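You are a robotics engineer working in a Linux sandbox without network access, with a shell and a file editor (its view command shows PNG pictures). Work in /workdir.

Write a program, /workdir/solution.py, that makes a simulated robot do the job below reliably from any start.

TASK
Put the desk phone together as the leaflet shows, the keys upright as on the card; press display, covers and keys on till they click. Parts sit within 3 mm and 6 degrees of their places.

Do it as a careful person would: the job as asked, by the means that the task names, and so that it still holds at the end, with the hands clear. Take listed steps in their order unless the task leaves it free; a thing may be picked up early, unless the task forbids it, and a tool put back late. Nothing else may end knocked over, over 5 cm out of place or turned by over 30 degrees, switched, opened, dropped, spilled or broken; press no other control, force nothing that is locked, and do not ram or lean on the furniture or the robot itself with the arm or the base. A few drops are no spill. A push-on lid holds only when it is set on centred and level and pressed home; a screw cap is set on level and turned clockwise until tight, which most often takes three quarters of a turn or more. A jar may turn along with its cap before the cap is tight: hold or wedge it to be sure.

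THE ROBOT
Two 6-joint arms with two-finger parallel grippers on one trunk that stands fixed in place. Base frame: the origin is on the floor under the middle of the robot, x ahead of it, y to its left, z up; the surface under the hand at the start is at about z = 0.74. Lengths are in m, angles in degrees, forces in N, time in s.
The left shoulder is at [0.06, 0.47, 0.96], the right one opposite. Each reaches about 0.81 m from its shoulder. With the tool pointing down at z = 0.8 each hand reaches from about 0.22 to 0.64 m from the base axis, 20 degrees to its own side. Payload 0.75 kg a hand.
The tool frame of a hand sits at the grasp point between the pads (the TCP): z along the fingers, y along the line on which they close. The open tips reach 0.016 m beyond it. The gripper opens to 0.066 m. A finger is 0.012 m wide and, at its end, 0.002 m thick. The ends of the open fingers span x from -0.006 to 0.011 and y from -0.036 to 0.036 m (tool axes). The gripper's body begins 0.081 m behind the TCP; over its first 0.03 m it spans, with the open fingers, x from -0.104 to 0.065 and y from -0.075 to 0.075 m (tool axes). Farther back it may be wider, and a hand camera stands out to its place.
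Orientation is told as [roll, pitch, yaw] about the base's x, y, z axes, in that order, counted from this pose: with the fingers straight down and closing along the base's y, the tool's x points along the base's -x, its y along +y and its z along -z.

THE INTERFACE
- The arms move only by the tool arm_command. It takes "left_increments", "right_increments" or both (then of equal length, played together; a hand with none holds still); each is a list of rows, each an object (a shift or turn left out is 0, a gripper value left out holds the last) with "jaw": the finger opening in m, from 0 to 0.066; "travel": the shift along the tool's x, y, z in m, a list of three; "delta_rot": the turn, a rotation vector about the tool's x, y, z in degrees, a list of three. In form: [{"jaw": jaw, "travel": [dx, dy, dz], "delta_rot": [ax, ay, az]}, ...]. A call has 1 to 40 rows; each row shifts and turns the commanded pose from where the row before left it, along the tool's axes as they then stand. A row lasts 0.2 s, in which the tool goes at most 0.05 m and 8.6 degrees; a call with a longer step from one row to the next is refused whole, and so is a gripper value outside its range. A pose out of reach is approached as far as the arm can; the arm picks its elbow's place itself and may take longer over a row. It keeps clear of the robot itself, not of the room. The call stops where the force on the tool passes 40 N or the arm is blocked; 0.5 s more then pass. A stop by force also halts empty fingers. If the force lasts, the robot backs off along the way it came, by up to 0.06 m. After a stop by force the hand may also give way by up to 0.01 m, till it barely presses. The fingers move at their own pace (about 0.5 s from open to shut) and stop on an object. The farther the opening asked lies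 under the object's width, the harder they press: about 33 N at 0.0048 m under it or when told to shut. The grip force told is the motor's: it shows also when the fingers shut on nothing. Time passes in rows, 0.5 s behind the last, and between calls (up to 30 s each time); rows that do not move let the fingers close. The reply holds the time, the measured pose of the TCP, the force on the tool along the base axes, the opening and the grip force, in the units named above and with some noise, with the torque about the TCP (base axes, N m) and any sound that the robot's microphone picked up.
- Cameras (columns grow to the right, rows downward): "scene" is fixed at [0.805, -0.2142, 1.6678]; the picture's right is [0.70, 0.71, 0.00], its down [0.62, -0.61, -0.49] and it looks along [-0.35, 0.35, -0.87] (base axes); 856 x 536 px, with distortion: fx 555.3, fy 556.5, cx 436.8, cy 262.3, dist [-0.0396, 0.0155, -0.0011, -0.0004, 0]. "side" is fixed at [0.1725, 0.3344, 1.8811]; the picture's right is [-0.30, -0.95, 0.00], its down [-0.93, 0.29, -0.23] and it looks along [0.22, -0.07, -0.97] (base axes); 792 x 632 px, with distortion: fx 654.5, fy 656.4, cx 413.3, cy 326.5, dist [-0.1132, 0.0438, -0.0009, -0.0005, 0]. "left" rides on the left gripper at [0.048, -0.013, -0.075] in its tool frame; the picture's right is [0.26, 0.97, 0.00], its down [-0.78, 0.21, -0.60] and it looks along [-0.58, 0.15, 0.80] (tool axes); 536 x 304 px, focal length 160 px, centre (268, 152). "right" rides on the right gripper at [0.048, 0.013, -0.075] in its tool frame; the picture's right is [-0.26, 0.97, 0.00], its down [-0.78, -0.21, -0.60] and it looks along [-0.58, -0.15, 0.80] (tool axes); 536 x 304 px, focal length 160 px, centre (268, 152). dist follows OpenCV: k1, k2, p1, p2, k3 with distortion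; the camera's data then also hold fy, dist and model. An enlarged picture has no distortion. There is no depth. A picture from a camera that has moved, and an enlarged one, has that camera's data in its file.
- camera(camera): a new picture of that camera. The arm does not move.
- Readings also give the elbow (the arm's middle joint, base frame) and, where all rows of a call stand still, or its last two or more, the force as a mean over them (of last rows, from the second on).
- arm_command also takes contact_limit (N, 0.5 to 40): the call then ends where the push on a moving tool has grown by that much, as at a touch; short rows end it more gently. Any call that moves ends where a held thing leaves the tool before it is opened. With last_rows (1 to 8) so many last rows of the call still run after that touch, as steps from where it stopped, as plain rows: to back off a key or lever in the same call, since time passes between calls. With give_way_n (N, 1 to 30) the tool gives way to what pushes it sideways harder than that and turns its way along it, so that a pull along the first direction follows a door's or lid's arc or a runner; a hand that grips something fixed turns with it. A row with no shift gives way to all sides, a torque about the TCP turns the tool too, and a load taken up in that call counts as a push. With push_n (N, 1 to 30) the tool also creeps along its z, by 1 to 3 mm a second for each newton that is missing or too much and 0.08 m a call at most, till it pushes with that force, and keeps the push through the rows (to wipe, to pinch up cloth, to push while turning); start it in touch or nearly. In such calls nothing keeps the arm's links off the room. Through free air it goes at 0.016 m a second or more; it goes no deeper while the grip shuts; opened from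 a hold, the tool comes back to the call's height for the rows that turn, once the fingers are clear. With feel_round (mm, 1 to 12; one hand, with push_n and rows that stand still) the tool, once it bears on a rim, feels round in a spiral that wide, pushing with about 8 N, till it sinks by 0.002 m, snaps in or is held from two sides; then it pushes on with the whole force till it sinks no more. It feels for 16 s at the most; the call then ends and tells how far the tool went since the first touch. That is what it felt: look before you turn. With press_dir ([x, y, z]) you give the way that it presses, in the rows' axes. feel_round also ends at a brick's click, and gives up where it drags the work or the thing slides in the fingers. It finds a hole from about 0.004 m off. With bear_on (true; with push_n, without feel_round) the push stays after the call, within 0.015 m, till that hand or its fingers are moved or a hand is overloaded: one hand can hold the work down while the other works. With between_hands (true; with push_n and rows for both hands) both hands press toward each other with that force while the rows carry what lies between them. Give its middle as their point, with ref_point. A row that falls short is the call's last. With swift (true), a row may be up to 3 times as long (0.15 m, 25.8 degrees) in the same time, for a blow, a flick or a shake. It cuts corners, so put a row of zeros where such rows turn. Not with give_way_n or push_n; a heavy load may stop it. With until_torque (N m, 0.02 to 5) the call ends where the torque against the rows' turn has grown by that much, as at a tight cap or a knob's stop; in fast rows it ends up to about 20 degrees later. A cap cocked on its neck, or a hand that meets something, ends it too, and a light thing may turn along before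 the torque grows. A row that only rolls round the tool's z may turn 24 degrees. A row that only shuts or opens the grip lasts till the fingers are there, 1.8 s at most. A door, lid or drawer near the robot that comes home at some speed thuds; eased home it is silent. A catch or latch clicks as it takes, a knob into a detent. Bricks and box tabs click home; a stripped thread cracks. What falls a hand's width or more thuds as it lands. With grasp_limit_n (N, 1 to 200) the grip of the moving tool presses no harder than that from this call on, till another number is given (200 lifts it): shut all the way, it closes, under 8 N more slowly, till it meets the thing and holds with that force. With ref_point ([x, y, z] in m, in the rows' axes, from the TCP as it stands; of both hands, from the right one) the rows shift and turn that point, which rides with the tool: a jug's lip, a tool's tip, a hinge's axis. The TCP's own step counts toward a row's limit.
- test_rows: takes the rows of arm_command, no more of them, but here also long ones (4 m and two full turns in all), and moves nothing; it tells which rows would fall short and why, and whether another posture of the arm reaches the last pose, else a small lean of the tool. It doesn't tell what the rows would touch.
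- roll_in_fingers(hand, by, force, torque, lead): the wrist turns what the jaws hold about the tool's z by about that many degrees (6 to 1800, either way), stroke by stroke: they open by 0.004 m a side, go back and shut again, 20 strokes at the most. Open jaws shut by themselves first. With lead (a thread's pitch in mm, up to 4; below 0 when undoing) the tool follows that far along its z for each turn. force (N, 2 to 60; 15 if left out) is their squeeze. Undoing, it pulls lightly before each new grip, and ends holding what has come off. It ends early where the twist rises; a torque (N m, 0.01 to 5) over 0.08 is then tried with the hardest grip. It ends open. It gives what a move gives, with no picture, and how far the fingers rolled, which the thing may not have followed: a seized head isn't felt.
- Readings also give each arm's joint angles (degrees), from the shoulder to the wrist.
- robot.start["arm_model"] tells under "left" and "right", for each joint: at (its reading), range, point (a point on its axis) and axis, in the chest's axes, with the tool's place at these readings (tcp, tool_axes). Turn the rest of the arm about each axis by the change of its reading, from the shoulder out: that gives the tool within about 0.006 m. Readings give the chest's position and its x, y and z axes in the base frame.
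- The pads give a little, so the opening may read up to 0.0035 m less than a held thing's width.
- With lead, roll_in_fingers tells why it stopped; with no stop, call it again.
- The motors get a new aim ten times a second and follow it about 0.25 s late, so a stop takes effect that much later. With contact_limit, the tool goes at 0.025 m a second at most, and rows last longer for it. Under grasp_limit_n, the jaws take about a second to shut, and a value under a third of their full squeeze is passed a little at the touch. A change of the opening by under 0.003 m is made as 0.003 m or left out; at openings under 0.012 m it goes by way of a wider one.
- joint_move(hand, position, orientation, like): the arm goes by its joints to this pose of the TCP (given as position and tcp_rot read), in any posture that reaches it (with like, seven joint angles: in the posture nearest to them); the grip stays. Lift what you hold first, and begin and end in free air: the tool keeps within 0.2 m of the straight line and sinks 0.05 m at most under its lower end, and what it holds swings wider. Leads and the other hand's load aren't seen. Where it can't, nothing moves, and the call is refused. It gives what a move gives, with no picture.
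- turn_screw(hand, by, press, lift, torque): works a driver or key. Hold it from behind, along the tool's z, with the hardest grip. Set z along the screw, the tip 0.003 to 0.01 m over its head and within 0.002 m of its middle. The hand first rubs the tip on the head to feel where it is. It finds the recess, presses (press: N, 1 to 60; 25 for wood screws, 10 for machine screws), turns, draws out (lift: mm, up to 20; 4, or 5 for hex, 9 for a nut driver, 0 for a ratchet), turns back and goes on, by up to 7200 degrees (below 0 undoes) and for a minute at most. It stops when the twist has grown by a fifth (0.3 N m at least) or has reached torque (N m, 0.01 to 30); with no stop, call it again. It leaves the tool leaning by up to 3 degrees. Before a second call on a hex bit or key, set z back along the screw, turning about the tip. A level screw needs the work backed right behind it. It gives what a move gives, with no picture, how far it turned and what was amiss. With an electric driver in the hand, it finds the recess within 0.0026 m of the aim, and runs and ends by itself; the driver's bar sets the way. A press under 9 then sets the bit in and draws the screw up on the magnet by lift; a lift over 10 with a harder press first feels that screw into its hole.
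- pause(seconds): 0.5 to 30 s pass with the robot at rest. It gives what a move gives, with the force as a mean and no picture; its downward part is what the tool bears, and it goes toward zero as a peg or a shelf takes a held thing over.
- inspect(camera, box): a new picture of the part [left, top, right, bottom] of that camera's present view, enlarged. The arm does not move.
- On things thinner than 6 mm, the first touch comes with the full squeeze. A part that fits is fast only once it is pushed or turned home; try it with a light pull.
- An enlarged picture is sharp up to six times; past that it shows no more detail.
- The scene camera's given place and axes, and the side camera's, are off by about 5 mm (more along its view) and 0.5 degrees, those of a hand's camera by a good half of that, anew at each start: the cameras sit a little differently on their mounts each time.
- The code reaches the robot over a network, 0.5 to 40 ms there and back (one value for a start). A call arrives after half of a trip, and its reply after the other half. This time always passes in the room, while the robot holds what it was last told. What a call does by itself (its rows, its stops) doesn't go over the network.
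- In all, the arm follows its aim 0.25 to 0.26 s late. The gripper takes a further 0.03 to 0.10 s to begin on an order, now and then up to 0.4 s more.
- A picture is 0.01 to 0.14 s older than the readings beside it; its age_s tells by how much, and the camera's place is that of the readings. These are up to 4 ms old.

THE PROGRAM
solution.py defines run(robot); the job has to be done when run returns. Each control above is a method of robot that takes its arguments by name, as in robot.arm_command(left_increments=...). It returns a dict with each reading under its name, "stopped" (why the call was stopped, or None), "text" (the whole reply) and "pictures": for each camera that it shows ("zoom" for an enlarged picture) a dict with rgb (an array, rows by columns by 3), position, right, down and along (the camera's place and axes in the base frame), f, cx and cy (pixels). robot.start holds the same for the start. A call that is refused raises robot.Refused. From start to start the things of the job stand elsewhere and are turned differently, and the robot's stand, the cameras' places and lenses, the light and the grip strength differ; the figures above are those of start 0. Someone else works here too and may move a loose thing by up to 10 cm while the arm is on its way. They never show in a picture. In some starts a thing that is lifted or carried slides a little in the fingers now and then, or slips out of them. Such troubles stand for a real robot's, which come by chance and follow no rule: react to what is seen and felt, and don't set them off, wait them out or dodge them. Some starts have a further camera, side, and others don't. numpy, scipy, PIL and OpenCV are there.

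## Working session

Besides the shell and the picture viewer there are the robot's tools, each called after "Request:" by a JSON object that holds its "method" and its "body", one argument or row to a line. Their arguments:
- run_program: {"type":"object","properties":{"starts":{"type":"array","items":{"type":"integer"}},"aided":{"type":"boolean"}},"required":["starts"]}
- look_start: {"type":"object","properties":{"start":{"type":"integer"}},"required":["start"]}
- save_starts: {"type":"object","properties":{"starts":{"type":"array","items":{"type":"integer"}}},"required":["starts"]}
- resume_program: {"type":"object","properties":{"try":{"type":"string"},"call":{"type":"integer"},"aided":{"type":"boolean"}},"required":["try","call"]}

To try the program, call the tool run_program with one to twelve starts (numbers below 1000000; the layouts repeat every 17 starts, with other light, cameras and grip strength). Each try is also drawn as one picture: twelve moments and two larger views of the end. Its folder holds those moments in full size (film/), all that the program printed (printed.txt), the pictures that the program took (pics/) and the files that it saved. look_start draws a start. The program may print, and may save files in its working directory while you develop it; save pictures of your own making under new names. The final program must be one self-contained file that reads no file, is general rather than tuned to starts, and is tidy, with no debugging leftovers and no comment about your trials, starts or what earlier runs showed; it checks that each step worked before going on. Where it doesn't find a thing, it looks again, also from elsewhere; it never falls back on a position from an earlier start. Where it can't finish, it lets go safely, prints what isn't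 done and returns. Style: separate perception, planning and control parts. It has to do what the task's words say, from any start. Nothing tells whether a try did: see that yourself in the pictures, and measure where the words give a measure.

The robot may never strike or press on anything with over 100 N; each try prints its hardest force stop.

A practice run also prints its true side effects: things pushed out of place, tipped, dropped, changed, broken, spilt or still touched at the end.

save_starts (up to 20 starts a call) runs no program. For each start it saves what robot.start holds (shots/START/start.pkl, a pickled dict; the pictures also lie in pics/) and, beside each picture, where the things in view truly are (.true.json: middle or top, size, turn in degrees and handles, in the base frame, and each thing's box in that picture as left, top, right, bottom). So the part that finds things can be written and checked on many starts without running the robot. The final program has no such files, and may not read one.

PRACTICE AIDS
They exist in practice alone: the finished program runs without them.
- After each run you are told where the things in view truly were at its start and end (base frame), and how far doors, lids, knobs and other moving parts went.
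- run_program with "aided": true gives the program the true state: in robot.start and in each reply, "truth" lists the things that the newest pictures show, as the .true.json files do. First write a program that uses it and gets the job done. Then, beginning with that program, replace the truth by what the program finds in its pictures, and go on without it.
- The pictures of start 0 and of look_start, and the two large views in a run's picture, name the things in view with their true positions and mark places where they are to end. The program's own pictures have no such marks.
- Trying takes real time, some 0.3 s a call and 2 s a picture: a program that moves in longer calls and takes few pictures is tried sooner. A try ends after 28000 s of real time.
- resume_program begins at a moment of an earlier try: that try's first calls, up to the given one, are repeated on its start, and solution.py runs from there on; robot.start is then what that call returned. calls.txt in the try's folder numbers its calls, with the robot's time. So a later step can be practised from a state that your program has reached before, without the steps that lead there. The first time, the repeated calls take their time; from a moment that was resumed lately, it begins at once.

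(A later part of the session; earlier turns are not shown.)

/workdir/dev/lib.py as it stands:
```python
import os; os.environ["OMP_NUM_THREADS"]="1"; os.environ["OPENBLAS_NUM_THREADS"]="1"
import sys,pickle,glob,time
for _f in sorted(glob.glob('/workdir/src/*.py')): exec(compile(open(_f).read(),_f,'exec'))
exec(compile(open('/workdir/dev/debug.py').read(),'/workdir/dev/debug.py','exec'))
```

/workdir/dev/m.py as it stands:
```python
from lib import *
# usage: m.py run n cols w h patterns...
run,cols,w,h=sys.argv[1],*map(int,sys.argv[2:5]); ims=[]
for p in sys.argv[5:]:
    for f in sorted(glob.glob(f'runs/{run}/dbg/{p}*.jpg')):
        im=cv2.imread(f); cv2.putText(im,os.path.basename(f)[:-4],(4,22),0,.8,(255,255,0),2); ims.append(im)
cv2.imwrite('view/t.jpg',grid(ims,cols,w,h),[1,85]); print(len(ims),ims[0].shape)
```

Request:
{"method": "run_program", "body": {
  "starts": [1,14]
}}

```text
start 1: the program ran to its end; ended at 992 s after 825 calls; force stops 0; side effects: none; picture: runs/018_start1/film.png
truly, at the start (base frame, m): phone tub middle [0.445, 0.25, 0.752], turned -90.0 degrees; circuit board middle [0.362, 0.461, 0.751], turned -86.0 degrees; phone speaker middle [0.517, 0.081, 0.748], turned 155.0 degrees; hook plunger middle [0.574, 0.314, 0.757], turned 12.0 degrees; spare handset middle [0.483, -0.152, 0.758], turned 71.0 degrees; phone display middle [0.304, 0.144, 0.75], turned -94.0 degrees; cradle cover middle [0.372, 0.679, 0.749], turned -39.0 degrees; keypad cover middle [0.552, 0.492, 0.746], turned 3.0 degrees; eight keycap middle [0.632, 0.133, 0.747], turned 165.0 degrees; star keycap middle [0.389, 0.037, 0.747], turned -11.0 degrees; three keycap middle [0.303, 0.219, 0.747], turned 160.0 degrees; five keycap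 middle [0.422, 0.075, 0.747], turned 119.0 degrees; pound keycap middle [0.478, -0.046, 0.747], turned -96.0 degrees; one keycap middle [0.36, -0.012, 0.747], turned -172.0 degrees; seven keycap middle [0.258, 0.164, 0.747], turned 82.0 degrees; zero keycap middle [0.249, 0.091, 0.747], turned 74.0 degrees
truly, at the end (base frame, m): phone tub middle [0.451, 0.252, 0.752], turned -89.0 degrees; circuit board middle [0.452, 0.224, 0.76], turned -89.0 degrees; phone speaker middle [0.422, 0.328, 0.754], turned -24.0 degrees; hook plunger middle [0.47, 0.329, 0.763], turned 91.0 degrees; spare handset middle [0.45, 0.328, 0.787], turned -90.0 degrees; phone display middle [0.507, 0.225, 0.761], turned 91.0 degrees; cradle cover middle [0.45, 0.328, 0.768], turned -89.0 degrees; keypad cover middle [0.452, 0.223, 0.766], turned -89.0 degrees; eight keycap middle [0.409, 0.235, 0.772], turned -89.0 degrees; star keycap middle [0.385, 0.261, 0.772], turned -89.0 degrees; three keycap middle [0.455, 0.21, 0.772], turned -89.0 degrees; five keycap middle [0.432, 0.236, 0.772], turned -89.0 degrees; pound keycap middle [0.386, 0.209, 0.772], turned 90.0 degrees; one keycap middle [0.454, 0.262, 0.772], turned -89.0 degrees; seven keycap middle [0.408, 0.261, 0.772], turned -90.0 degrees; zero keycap middle [0.386, 0.235, 0.772], turned -88.0 degrees
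The phone is put together.

start 14: the program ran to its end; ended at 1387 s after 1200 calls; force stops 0; side effects: ph key seven is still touched; picture: runs/018_start14/film.png
truly, at the start (base frame, m): phone tub middle [0.495, 0.25, 0.752], turned -90.0 degrees; circuit board middle [0.388, 0.511, 0.751], turned -3.0 degrees; phone speaker middle [0.374, 0.033, 0.748], turned 143.0 degrees; hook plunger middle [0.345, 0.089, 0.757], turned -104.0 degrees; spare handset middle [0.38, -0.152, 0.758], turned 178.0 degrees; phone display middle [0.329, 0.165, 0.75], turned -131.0 degrees; cradle cover middle [0.445, 0.694, 0.749], turned 106.0 degrees; keypad cover middle [0.602, 0.513, 0.746], turned -102.0 degrees; eight keycap middle [0.442, 0.063, 0.747], turned -118.0 degrees; star keycap middle [0.662, 0.294, 0.747], turned -11.0 degrees; three keycap middle [0.505, 0.03, 0.747], turned 69.0 degrees; five keycap middle [0.409, 0.11, 0.747], turned 108.0 degrees; pound keycap middle [0.456, -0.073, 0.747], turned -83.0 degrees; one keycap middle [0.306, 0.372, 0.747], turned -162.0 degrees; seven keycap middle [0.685, 0.369, 0.747], turned 139.0 degrees; zero keycap middle [0.537, 0.091, 0.747], turned 53.0 degrees
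truly, at the end (base frame, m): phone tub middle [0.49, 0.254, 0.752], turned -87.0 degrees; circuit board middle [0.25, 0.689, 0.943], turned 0.0 degrees; phone speaker middle [0.458, 0.329, 0.754], turned -126.0 degrees; hook plunger middle [0.506, 0.331, 0.763], turned -87.0 degrees; spare handset middle [0.38, -0.152, 0.758], turned 178.0 degrees; phone display middle [0.246, 0.744, 0.94], turned -180.0 degrees; cradle cover middle [0.486, 0.33, 0.768], turned -87.0 degrees; keypad cover middle [0.251, 0.69, 0.942], turned 0.0 degrees; eight keycap middle [0.442, 0.063, 0.747], turned -118.0 degrees; star keycap middle [0.662, 0.294, 0.747], turned -11.0 degrees; three keycap middle [0.267, 0.692, 0.937], turned 0.0 degrees; five keycap middle [0.254, 0.67, 0.96], turned 0.0 degrees; pound keycap middle [0.456, -0.073, 0.747], turned -83.0 degrees; one keycap middle [0.239, 0.693, 0.981], turned -1.0 degrees; seven keycap middle [0.242, 0.647, 0.983], turned -2.0 degrees; zero keycap middle [0.537, 0.091, 0.747], turned 53.0 degrees
Trying again: no way to take the key 2
Trying again: no way to take the key 2
Trying again: no way to take the key 2
Trying again: the phone is not where it was
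Trying again: not found: tub
Trying again: not found: tub
Trying again: not found: tub
Trying again: not found: tub
Trying again: not found: tub
Trying again: not found: tub
Trying again: not found: tub
Trying again: not found: tub
Trying again: not found: tub
Trying again: not found: tub
Trying again: not found: tub
Trying again: not found: tub
Trying again: not found: tub
Trying again: not found: tub
Trying again: not found: tub
Trying again: not found: tub
Trying again: not found: tub
Trying again: not found: tub
Trying again: not found: tub
Trying again: not found: tub
Not fitted: key 2, key 7, key 8, key 9, key *, key 0, key #, handset
```

View /workdir/runs/018_start1/film.png

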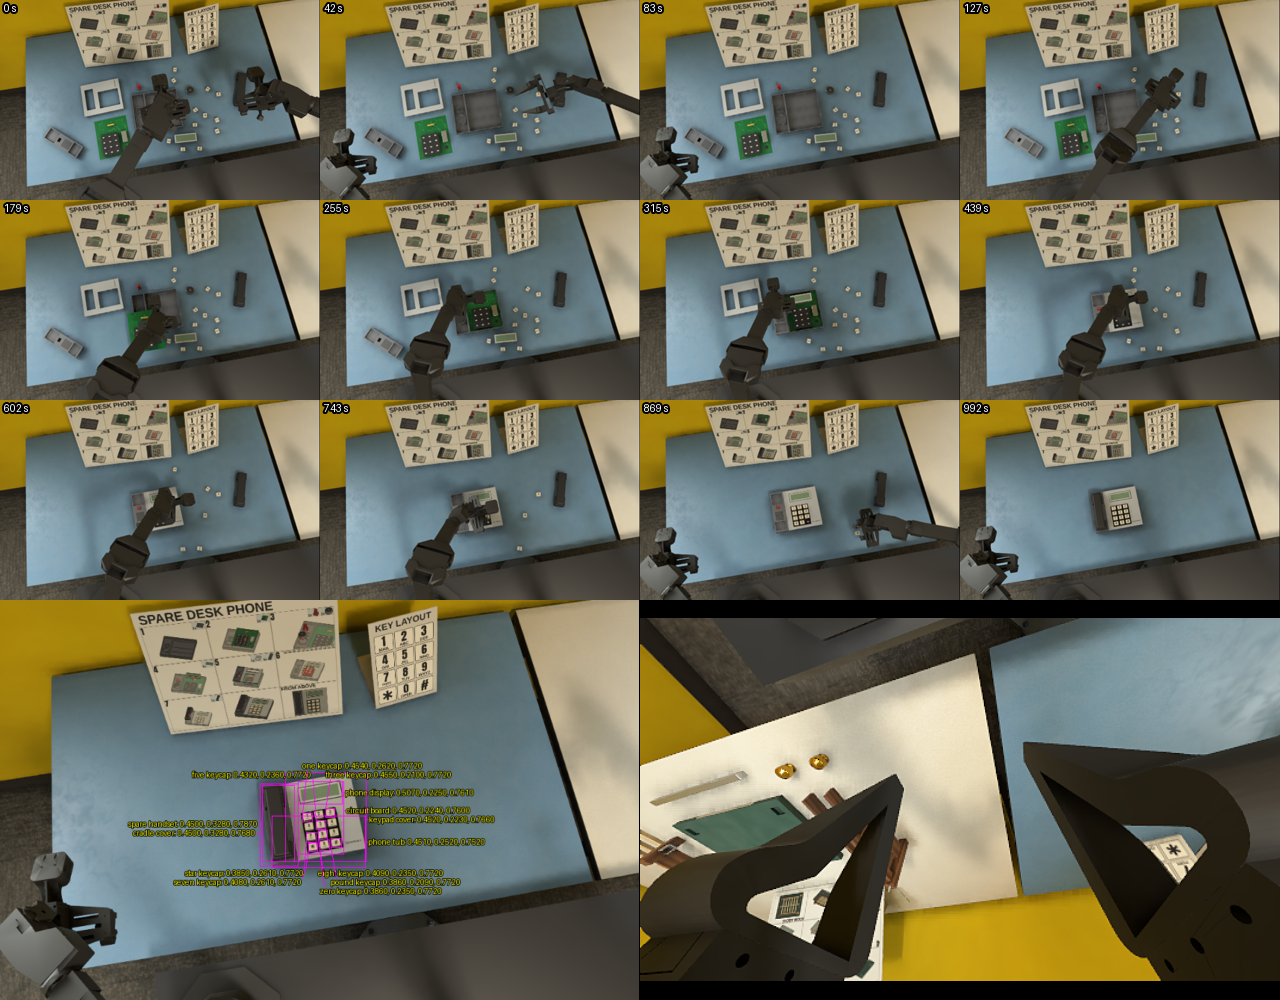

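```bash
cd /workdir; sed -n '/checkpoint survey/,/checkpoint key 2/p' runs/018_start1/log.txt | cut -c1-140
```

```text
114 == checkpoint survey t=166
114 PLAN board left home cost 6.4 w22 lean 0 at [358. 464.] yaw 4
116 lying board 0.8 [0.2 -0.1 -0.0|0.1 -0.1 -0.0]
118 lying board 0.79 [-0.0 -0.1 0.5|0.0 0.0 -0.0]
122 grip board open 30 miss 0.7 left -1.0 [-0.9 -0.3 -1. ] [-0.1 -0.2  0.3] gap 21.4
125 held board 0.79 [-0.1 0.6 0.1|0.3 -0.0 -0.3]
126 phone 0.74 173 [-0.1 -0.2 0.1|0.1 0.1 0.2]
135 held board 0.77 [-0.0 -0.2 0.2|-0.3 0.2 0.2]
135   sunk [-1.4 -2.2 0.3|-0.2 0.0 0.2] highest 0.6 
135   pressed False [-1.4 -2.2 0.3|-0.2 0.0 0.2]
140 phone 0.79 486 [-2.4 -0.2 -0.3|0.0 -0.1 0.1]
140 SEAT board 0.82 [0.1 0.0 1.5|-0.7 -0.4 0.1] 
140 == checkpoint board t=196
140 PLAN speaker left home cost 7.8 w38 lean 10 at [517.  85.] yaw 120
142 lying speaker 0.78 [-1.4 0.0 0.2|-0.0 0.0 0.0]
144 lying speaker 0.79 [0.1 0.1 0.2|-0.0 0.1 -0.0]
149 grip speaker open 56 miss 1.7 left -2.3 [ 2.4 -1.2 -1.9] [ 0.1  0.1 -0.3] gap 36.3
152 held speaker 0.77 [0.3 -0.0 0.5|-0.1 0.1 0.0]
153 phone 0.77 286 [0.3 0.8 0.5|-0.1 0.1 0.2]
155 held speaker 0.77 [-0.2 -0.1 -0.0|-0.2 0.7 0.0]
155 phone 0.71 163 [0.4 -0.3 0.9|0.0 0.0 -0.0]
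161   lined up 0.34 [-0.4 0.1 3.2|-0.0 -0.0 -0.0]
163 held speaker 0.75 [0.4 0.1 -0.2|0.1 -0.9 -0.0]
163   sunk [-1.2 -0.5 -0.3|-0.1 -0.6 -0.0] highest -0.0 
163   pressed False [-1.2 -0.5 -0.3|-0.1 -0.6 -0.0]
168 phone 0.72 332 [-1.1 0.1 0.7|-0.1 0.1 0.2]
168 SEAT speaker 0.8 [-0.9 0.1 -0.9|0.1 1.2 0.0] 
168 == checkpoint speaker t=230
168 PLAN plunger left home cost 4.5 w9 lean 0 at [572. 318.] yaw -169
170 lying plunger 0.81 [-1.1 0.3 0.3|0.2 0.1 2.0]
172 lying plunger 0.79 [0.0 -0.1 0.7|0.0 -0.1 -0.3]
177 grip plunger open 27 miss 2.1 left 0.0 [-2.  -0.2  0. ] [ 0.2 -0.7 -0.1] gap 8.1
180 held plunger 0.77 [0.0 -0.3 -0.2|-0.3 -0.1 0.2]
181 phone 0.79 474 [0.8 -0.4 -0.2|0.1 0.3 -0.1]
183 held plunger 0.83 [-0.1 0.1 0.2|0.2 0.0 0.0]
183 phone 0.72 323 [-0.1 0.1 -0.3|0.1 0.1 0.1]
185   lined up 0.36 [0.0 0.1 6.0|0.0 0.0 -0.2]
186     down [-0.2 0.2 5.6|0.1 0.0 -0.2]
187     down [-0.5 -0.6 0.8|-0.2 0.1 -0.2]
189 held plunger 0.71 [0.9 0.2 -0.1|0.2 -1.4 0.2]
189   sunk [0.2 0.5 0.4|0.2 -1.2 0.0] highest 0.7 
189   pressed False [0.2 0.5 0.4|0.2 -1.2 0.0]
194 phone 0.74 480 [0.3 0.1 -0.1|0.1 -0.0 -0.1]
194 SEAT plunger 0.82 [-0.4 0.0 1.2|0.2 0.2 0.1] 
194 == checkpoint plunger t=258
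194 PLAN display left home cost 5.6 w36 lean 0 at [302. 146.] yaw -93
196 lying display 0.86 [-0.1 0.7 0.4|-0.0 0.0 -0.0]
198 lying display 0.86 [-0.2 -0.2 -0.1|-0.0 0.0 -0.0]
204 grip display open 54 miss 0.4 left -1.7 [-3.4  0.7 -1.7] [-0.5 -0.6  0.1] gap 35.3
207 held display 0.85 [0.1 -0.0 0.7|0.2 -0.0 -0.1]
208 phone 0.78 609 [-0.8 -0.9 0.3|-0.3 -0.1 0.0]
210 held display 0.86 [0.0 -0.0 -0.0|0.1 0.0 -0.0]
210 phone 0.77 572 [0.1 0.0 -0.3|-0.4 -0.1 -0.1]
213   lined up 0.38 [-0.3 -0.8 7.3|-0.2 0.1 0.2]
214     down [0.7 0.7 3.2|0.2 -0.0 0.1]
215     down [-0.2 -0.6 1.0|-0.2 0.1 0.1]
217 held display 0.86 [0.0 0.0 -0.1|0.0 -0.1 0.0]
217   sunk [-0.3 -0.6 0.9|-0.2 -0.1 -0.1] highest 1.0 
221   ! heard: snap
221   pushes 4 [ 5.5 -3.  23.3]
221   pressed True [0.1 -0.3 -0.5|-0.5 -0.1 0.0]
226 phone 0.76 840 [-0.4 0.2 -0.0|-0.1 0.0 0.1]
226 SEAT display 0.85 [-0.6 -0.3 0.3|0.1 0.5 -0.0] 
226 == checkpoint display t=294
226 PLAN cradle cover left home cost 4.6 w58 lean 0 at [367. 682.] yaw 51
228 lying cradle cover 0.85 [0.2 0.0 0.8|0.2 -0.0 0.0]
230 lying cradle cover 0.84 [0.1 -0.1 0.0|0.0 -0.0 -0.1]
234 grip cradle cover open 66.0 miss 0.2 left -0.7 [ 0.1  0.1 -0.7] [-0.1 -0.  -0.3] gap 57.3
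237 held cradle cover 0.81 [-0.2 0.2 0.4|0.1 0.4 0.7]
238 phone 0.75 220 [0.0 1.2 0.5|-0.2 0.4 -0.3]
240 held cradle cover 0.82 [0.1 -0.0 -0.0|-0.1 0.1 -0.1]
240 phone 0.77 153 [0.2 0.0 0.4|-0.2 0.3 -0.0]
243   lined up 0.14 [0.3 0.6 18.7|-0.1 0.0 -0.1]
244     down [-1.1 -2.7 13.6|-0.9 0.3 -0.1]
245     down [0.2 -0.5 7.9|-0.2 0.3 -0.3]
246     down [1.2 0.1 3.7|0.0 -0.1 -0.1]
247     down [1.0 0.1 1.6|0.0 -0.1 -0.0]
249 held cradle cover 0.81 [0.1 0.0 0.2|0.6 0.0 -0.0]
249   sunk [1.2 0.4 1.2|0.6 -0.2 -0.0] highest 2.3 
250   ! heard: snap
250   pushes 1 [ 0.4 -1.  13.2]
250   pressed True [1.0 0.4 -0.3|1.0 0.1 0.1]
255 phone 0.74 478 [0.1 -0.8 -0.6|0.1 0.4 0.1]
255 SEAT cradle cover 0.75 [1.0 -1.4 4.5|-1.8 0.7 0.1] 
255 == checkpoint cradle cover t=325
255 PLAN keypad cover left home cost 6.4 w48 lean 0 at [549. 495.] yaw -86
257 lying keypad cover 0.82 [0.5 0.9 0.5|-0.1 -0.4 0.0]
259 lying keypad cover 0.81 [-0.1 -0.1 0.2|0.1 -0.0 -0.0]
263 grip keypad cover open 54 miss 0.3 left 1.0 [ 0.  -1.2  0.9] [0.4 0.1 0. ] gap 47.1
266 held keypad cover 0.79 [-0.4 -0.3 0.4|0.0 0.3 0.1]
267 phone 0.73 372 [1.1 0.9 0.4|-0.5 -0.0 -0.4]
269 held keypad cover 0.82 [-0.2 0.2 0.8|0.8 0.5 -0.0]
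269 phone 0.75 181 [-0.1 -0.3 0.1|-0.0 0.0 0.3]
274   lined up 0.41 [-0.1 0.1 9.8|0.7 -0.6 -0.0]
275     down [-0.7 -0.2 6.2|0.6 -0.4 -0.6]
276     down [1.0 1.0 2.1|0.1 -0.3 -0.3]
278 held keypad cover 0.83 [-0.3 -0.3 3.1|1.4 1.9 0.3]
278   sunk [0.8 0.6 4.7|1.5 1.6 0.1] highest 9.1 
281 held keypad cover 0.78 [0.2 -0.2 -0.2|-0.4 0.1 -0.1]
282 phone 0.75 345 [-0.3 0.6 0.2|-0.5 -0.0 -0.4]
284 held keypad cover 0.83 [-0.1 0.1 0.1|0.3 -0.1 0.0]
284 phone 0.76 183 [0.1 -0.1 0.2|0.2 0.1 0.4]
290   lined up 1.34 [0.8 -0.2 8.3|0.6 -0.9 -0.6]
291     down [0.7 -1.4 5.4|0.2 -0.8 -0.6]
292     down [0.7 0.0 0.8|-0.2 -0.3 -0.1]
294 held keypad cover 0.83 [-0.1 -0.1 0.7|0.0 0.5 0.0]
294   sunk [1.2 0.8 0.8|0.2 0.3 0.1] highest 1.5 
300   pushes 6 [ 6.9 -5.5 32.4]
300   pressed False [1.2 0.7 -0.9|0.6 0.1 0.2]
301   ! heard: snap
305 phone 0.79 561 [-0.8 0.0 -0.3|-0.0 -0.1 -0.6]
305 SEAT keypad cover 0.84 [1.0 0.1 0.2|0.0 -1.0 0.6] 
305 == checkpoint keypad cover t=379
305 PLAN key 1 left home cost 7.0 w16 lean 0 at [357. -11.] yaw -171
307 lying key 1 0.74 [-2.8 -0.1 0.0|-0.0 -0.2 -0.3]
307   read 1 1 0.974 0.229
309 lying key 1 0.75 [-0.1 0.6 0.1|-0.1 -0.2 -0.2]
314 grip key 1 open 34 miss 0.9 left -1.2 [ 0.9 -0.1 -1.2] [-0.1  0.1 -0.1] gap 15.5
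317 held key 1 0.81 [0.2 0.1 0.3|-0.2 2.4 0.2]
318 phone 0.71 562 [-0.6 1.0 0.5|0.2 0.3 0.1]
320 held key 1 0.81 [-0.4 -0.1 0.5|0.0 0.6 0.1]
320 phone 0.6 346 [-0.3 -0.4 -0.6|-0.3 0.1 0.5]
324   lined up 0.37 [0.8 1.5 10.8|-0.3 0.0 0.1]
325     down [-0.5 -1.0 6.3|-1.0 0.4 -0.2]
326     down [-0.2 -0.3 2.4|-0.2 0.1 0.0]
328 held key 1 0.81 [0.5 0.2 -0.5|-0.3 -0.8 0.2]
328   sunk [0.7 0.6 1.6|-0.2 -0.9 0.2] highest 1.8 
329   ! heard: snap
329   pushes 1 [ 0.3  0.5 18.1]
329   pressed True [1.0 0.9 0.7|0.1 -1.0 0.2]
334 phone 0.56 513 [1.4 -0.8 -0.7|-0.7 0.5 0.2]
334 SEAT key 1 0.75 [-0.4 0.1 3.0|0.0 0.0 0.3] 
334 == checkpoint key 1 t=409
334 PLAN key 2 left home cost 5.3 w16 lean 0 at [353.  93.] yaw 84
336 lying key 2 0.81 [-1.3 -0.3 0.8|-0.0 -0.2 -0.3]
336   read 2 1 0.982 0.174
338 lying key 2 0.79 [-0.1 0.1 -0.0|-0.1 -0.3 0.1]
342 grip key 2 open 34 miss 0.5 left 0.5 [-1.1  0.6  0.5] [-0.3 -0.2 -0.2] gap 14.9
345 held key 2 0.82 [0.0 0.1 -0.7|-0.1 2.8 0.1]
346 phone 0.66 604 [0.5 0.8 -0.2|0.1 -0.0 -0.4]
348 held key 2 0.79 [-0.3 0.0 0.6|0.0 0.3 0.0]
348 phone 0.55 442 [-0.9 -0.5 -0.4|0.2 0.4 0.2]
354   lined up 0.12 [0.9 1.6 12.6|0.7 -0.6 0.0]
355     down [-0.8 -0.4 8.5|0.1 -0.2 -0.1]
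356     down [-0.3 0.4 5.5|0.3 0.1 -0.0]
357     down [0.2 0.5 2.4|0.2 0.2 -0.0]
359 held key 2 0.81 [0.3 -0.1 0.3|0.1 -3.7 0.0]
359   sunk [0.5 0.7 2.4|0.2 -3.8 -0.1] highest 3.1 
360   ! heard: snap
360   pushes 1 [ 1.5 -0.4 16.4]
360   pressed True [0.5 1.1 1.3|0.4 -3.9 -0.1]
365 phone 0.56 600 [1.1 -1.2 -0.7|-0.4 0.5 -0.7]
365 SEAT key 2 0.74 [-1.0 -0.2 2.7|-0.2 -0.4 0.5] 
365 == checkpoint key 2 t=447
```

```bash
cd /workdir; grep -E "PLAN|sunk|felt|press|push|SEAT|TROUBLE|!|FIND|set down" runs/018_start14/log.txt | cut -c1-130 | sed -n 1,90p; python3 dev/m.py 018_start1 2 760 430 0255_SEAT 0320_phone 0334_phone 0334_SEAT
```

```text
30 FIND 0 all
112 PLAN board left home cost 6.1 w22 lean 0 at [392. 511.] yaw -94
135   sunk [-1.0 -1.2 0.3|0.2 -0.1 0.1] highest 0.8 
135   pressed False [-1.0 -1.2 0.3|0.2 -0.1 0.1]
140 SEAT board 0.81 [-0.5 -0.6 0.6|0.1 -0.2 -0.2] 
140 PLAN speaker left home cost 6.6 w38 lean 10 at [378.  34.] yaw 150
164   sunk [0.4 0.6 -0.2|0.2 -0.0 0.3] highest -0.1 
164   pressed False [0.4 0.6 -0.2|0.2 -0.0 0.3]
169 SEAT speaker 0.76 [0.4 -0.3 -1.8|-0.0 0.3 0.0] 
169 PLAN plunger left home cost 4.2 w9 lean 0 at [348.  89.] yaw 75
193   sunk [-0.2 0.1 0.3|-0.3 -1.0 0.1] highest 0.6 
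193   pressed False [-0.2 0.1 0.3|-0.3 -1.0 0.1]
198 SEAT plunger 0.74 [-0.4 -0.6 0.8|-0.7 -0.1 0.9] 
198 PLAN display left home cost 6.4 w36 lean 0 at [333. 167.] yaw -131
219   sunk [-0.4 -0.7 0.2|-0.3 -0.3 0.1] highest 0.5 
223   ! heard: snap
223   pushes 4 [ 1.9 -2.8 21.5]
223   pressed True [0.0 -0.3 -0.8|-0.4 0.1 0.0]
228 SEAT display 0.85 [-0.5 -0.0 0.2|0.2 0.5 0.2] 
228 PLAN cradle cover left home cost 6.2 w58 lean 0 at [451. 695.] yaw 16
252   sunk [0.5 1.1 2.4|1.7 -0.1 -0.1] highest 5.0 
267   sunk [1.0 2.0 1.7|1.2 -0.0 -0.2] highest 3.6 
269   ! heard: snap
269   pushes 2 [ 3.2 -0.7 17.7]
269   pressed True [0.4 1.7 0.6|1.4 -0.0 -0.2]
274 SEAT cradle cover 0.81 [0.4 1.0 1.1|0.9 -0.1 -0.4] 
274 PLAN keypad cover left home cost 6.6 w48 lean -10 at [607. 513.] yaw -12
296   sunk [0.6 1.5 1.8|1.7 0.1 -0.0] highest 4.6 
312   sunk [0.3 0.5 1.0|0.1 0.3 -0.3] highest 1.6 
318   pushes 6 [ 2.2 -2.7 27.5]
318   pressed False [-0.3 0.5 -0.8|0.3 -0.1 -0.3]
323 SEAT keypad cover 0.84 [-0.7 -0.1 0.4|0.9 -1.0 -0.7] 
323 PLAN key 1 left home cost 6.5 w16 lean 10 at [310. 373.] yaw 18
348   sunk [1.1 2.6 2.0|0.4 0.4 -0.1] highest 2.1 
351   ! heard: snap
351   pushes 3 [ 1.9  0.2 19.9]
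351   pressed True [0.8 2.7 1.1|0.5 0.5 -0.1]
356 SEAT key 1 0.85 [0.8 0.4 3.6|-0.2 0.2 -0.0] 
356 TROUBLE no way to take the key 2
356 TROUBLE no way to take the key 2
356 TROUBLE no way to take the key 2
356 PLAN key 3 left home cost 12.3 w19 lean -20 at [507.  30.] yaw -21
384   sunk [0.3 2.1 2.0|1.3 -0.1 0.0] highest 2.2 
386   ! heard: snap
386   pushes 2 [ 7.  -1.  17.3]
386   pressed True [-0.1 2.3 0.4|1.3 -0.1 -0.2]
391 SEAT key 3 0.77 [0.2 1.3 2.0|0.3 0.2 0.4] 
391 PLAN key 4 right [306.  61.] cost 19.1 w19 lean -28 at [525. -29.] yaw 77
407 set down left 1.8 [-1.2 0.9 -0.2|-0.0 -0.1 -0.0]
410 PLAN key 4 left home cost 5.4 w19 lean 0 at [307.  60.] yaw -90
435   sunk [-0.2 0.9 0.8|0.6 0.0 -0.1] highest 0.9 
437   ! heard: snap
437   pushes 2 [-4.8  2.3 14.2]
437   pressed True [-0.4 1.6 -0.3|0.7 0.1 -0.1]
442 SEAT key 4 0.86 [0.7 0.8 2.1|0.7 0.4 -0.1] 
442 PLAN key 5 left home cost 5.7 w16 lean 0 at [412. 110.] yaw -72
467   ! heard: snap
468   sunk [-0.0 1.4 0.6|0.2 0.5 0.2] highest 0.7 
474   pushes 6 [11.3 -5.5 26. ]
474   pressed False [-0.5 1.3 -0.3|0.7 0.2 0.5]
479 SEAT key 5 0.85 [1.0 0.7 3.1|-0.1 0.6 0.4] 
479 PLAN key 6 left home cost 12.2 w16 lean -28 at [585.  84.] yaw -30
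503   sunk [0.9 1.6 8.5|0.4 -1.5 0.4] highest 8.8 
515   sunk [1.0 1.2 9.8|0.3 -2.4 0.0] highest 10.2 
516   ! stopped in row 2 (left hand): it sank and bears again, or is held from two sides; the commanded pose is now the measured o
517   felt [2.8 2.3 2.5|0.3 -4.8 -0.1] highest 3.4 
520   ! heard: snap
520   pushes 3 [ 7.  -5.6 13.4]
520   pressed True [2.2 2.2 1.3|0.5 -4.7 -0.4]
525 SEAT key 6 0.78 [0.8 0.8 1.4|-0.2 1.0 0.3] 
525 PLAN key 7 left home cost 11.2 w16 lean 20 at [689. 369.] yaw 140
547   sunk [1.2 1.4 11.5|0.4 -0.4 -0.1] highest 11.6 
560   sunk [0.9 1.1 15.3|0.2 -0.8 0.3] highest 15.4 
561   ! heard: snap
561   ! stopped in row 2 (left hand): it sank and bears again, or is held from two sides; the commanded pose is now the measured o
562   felt [0.2 -4.7 15.4|0.5 -1.2 -0.5] highest 15.7 
579   sunk [0.1 4.0 13.8|0.7 0.5 -0.4] highest 14.0 
581   felt [-0.3 3.7 14.0|0.9 0.7 -0.1] highest 14.2 
589 TROUBLE the phone is not where it was
589 FIND 0 ['tub']
595 FIND 1 ['tub']
601 FIND 2 ['tub']
607 FIND 3 ['tub']
615 FIND 4 ['tub']
623 TROUBLE not found: tub
623 FIND 0 ['tub']
629 FIND 1 ['tub']
635 FIND 2 ['tub']
641 FIND 3 ['tub']
647 FIND 4 ['tub']
4 (304, 536, 3)
```

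View /workdir/view/t.jpg

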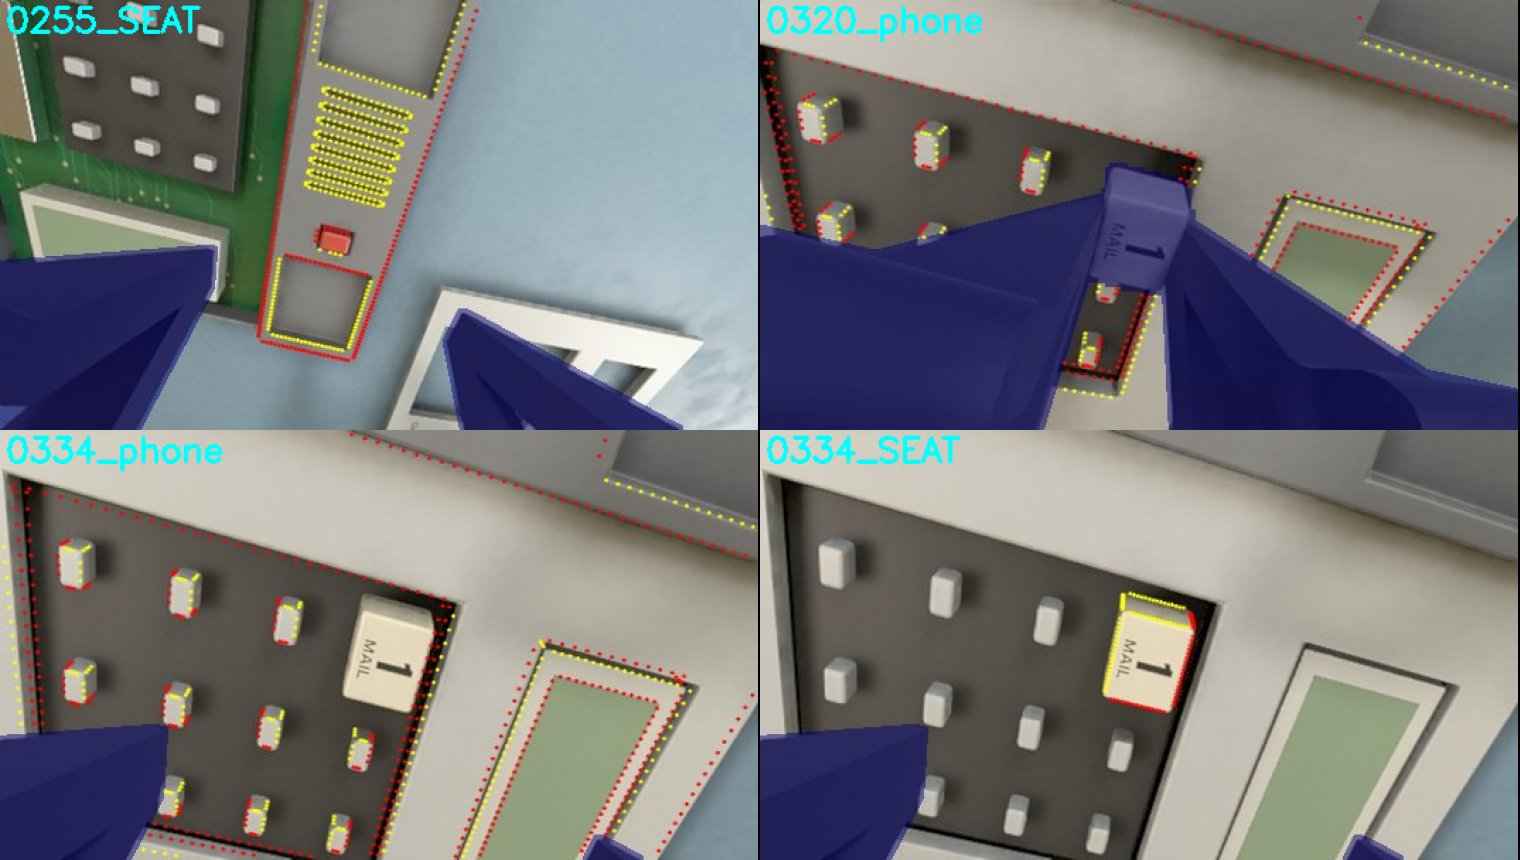

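```bash
cd /workdir; awk '$1>=479 && $1<=562' runs/018_start14/log.txt | cut -c1-130; ls runs/018_start14/dbg | grep jpg | awk '$1>"0530" && $1<"0563"' | tr '\n' ' '; python3 dev/m.py 018_start14 2 760 430 0503_held '054[0-3]_phone' 0547_held 0560_held 0562_held
```

```text
479 phone 0.67 643 [0.6 0.1 1.6|0.1 0.4 0.2]
479 SEAT key 5 0.85 [1.0 0.7 3.1|-0.1 0.6 0.4] 
479 == checkpoint key 5 t=595
479 PLAN key 6 left home cost 12.2 w16 lean -28 at [585.  84.] yaw -30
481 lying key 6 0.71 [-1.0 0.3 1.2|-0.0 0.0 0.6]
481   read 6 1 0.987 0.052
483 lying key 6 0.73 [1.1 0.4 1.0|-0.1 0.0 -0.1]
488 grip key 6 open 34 miss 1.2 left -0.6 [-0.4  1.1 -0.4] [-0.3  0.4  0.1] gap 15.4
491 held key 6 0.79 [0.2 0.2 0.1|0.3 -2.9 0.3]
492 phone 0.72 791 [-0.4 0.5 1.2|-0.1 0.1 -0.5]
494 held key 6 0.85 [0.2 0.0 0.7|0.1 2.6 0.1]
494 phone 0.67 547 [-0.0 0.4 1.1|-0.3 0.1 0.3]
500   lined up 0.29 [0.4 0.8 9.7|-1.3 1.1 0.7]
501     down [-0.2 0.7 8.5|-1.4 1.4 0.7]
503 held key 6 0.77 [0.3 0.1 -0.0|0.1 -1.3 0.3]
503   sunk [0.9 1.6 8.5|0.4 -1.5 0.4] highest 8.8 
506 held key 6 0.71 [0.4 0.2 2.4|-0.0 6.6 0.1]
507 phone 0.72 810 [0.1 -0.4 1.2|-0.1 0.1 -0.2]
509 held key 6 0.72 [1.0 0.1 -0.7|-0.0 -2.8 0.1]
509 phone 0.74 491 [-0.2 -0.0 1.2|-0.3 -0.0 0.2]
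512   lined up 0.19 [0.8 0.9 11.2|1.5 -1.1 -0.3]
513     down [0.2 -0.6 10.4|1.1 -1.0 -0.4]
515 held key 6 0.78 [0.2 0.1 -0.3|-0.1 -2.3 -0.2]
515   sunk [1.0 1.2 9.8|0.3 -2.4 0.0] highest 10.2 
516   ! stopped in row 2 (left hand): it sank and bears again, or is held from two sides; the commanded pose is now the measured o
517 held key 6 0.69 [-0.0 -0.2 -0.8|0.0 -2.2 0.0]
517   felt [2.8 2.3 2.5|0.3 -4.8 -0.1] highest 3.4 
520   ! heard: snap
520   pushes 3 [ 7.  -5.6 13.4]
520   pressed True [2.2 2.2 1.3|0.5 -4.7 -0.4]
525 phone 0.65 741 [2.5 -0.2 0.8|0.4 -0.7 0.1]
525 SEAT key 6 0.78 [0.8 0.8 1.4|-0.2 1.0 0.3] 
525 == checkpoint key 6 t=648
525 PLAN key 7 left home cost 11.2 w16 lean 20 at [689. 369.] yaw 140
529 lying key 7 0.83 [-0.5 0.0 0.1|0.0 0.0 -0.4]
529   read 7 1 0.982 0.188
531 lying key 7 0.83 [-1.0 -0.5 2.1|0.0 -0.0 0.1]
534 grip key 7 open 34 miss 0.4 left -0.7 [ 0.1  0.1 -0.7] [-0.1  0.  -0. ] gap 15.4
537 held key 7 0.81 [1.0 -0.2 2.8|0.0 -4.0 -0.0]
538 phone 0.69 659 [-0.5 0.7 1.1|0.1 -0.2 0.4]
540 held key 7 0.84 [0.0 -0.1 0.5|0.0 -0.5 0.0]
540 phone 0.64 305 [0.2 0.3 1.0|-0.2 0.2 -0.2]
544   lined up 0.22 [1.3 1.6 12.6|0.5 -0.5 0.1]
545     down [1.0 1.5 12.1|0.4 -0.3 0.2]
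547 held key 7 0.8 [0.1 -0.1 -0.3|0.0 -0.2 0.1]
547   sunk [1.2 1.4 11.5|0.4 -0.4 -0.1] highest 11.6 
550 held key 7 0.82 [-0.6 0.1 5.5|-0.0 -1.3 0.1]
551 phone 0.7 646 [-0.2 0.0 1.2|-0.2 -0.2 0.2]
553 held key 7 0.72 [-0.1 -0.2 1.5|0.1 -0.5 0.0]
553 phone 0.56 323 [-0.5 1.2 0.9|-0.4 0.3 -0.2]
557   lined up 0.31 [1.3 1.1 12.1|0.8 -0.8 -0.4]
558     down [1.3 1.1 12.1|0.8 -0.9 -0.3]
560 held key 7 0.76 [-0.3 -0.1 3.0|0.1 -0.6 0.3]
560   sunk [0.9 1.1 15.3|0.2 -0.8 0.3] highest 15.4 
561   ! heard: snap
561   ! stopped in row 2 (left hand): it sank and bears again, or is held from two sides; the commanded pose is now the measured o
562 held key 7 0.77 [-0.0 -0.1 0.8|0.1 -0.1 0.0]
562   felt [0.2 -4.7 15.4|0.5 -1.2 -0.5] highest 15.7 
0531_lying.jpg 0537_held.jpg 0538_phone.jpg 0540_held.jpg 0540_phone.jpg 0547_held.jpg 0550_held.jpg 0551_phone.jpg 0553_held.jpg 0553_phone.jpg 0560_held.jpg 0562_held.jpg 5 (304, 536, 3)
```

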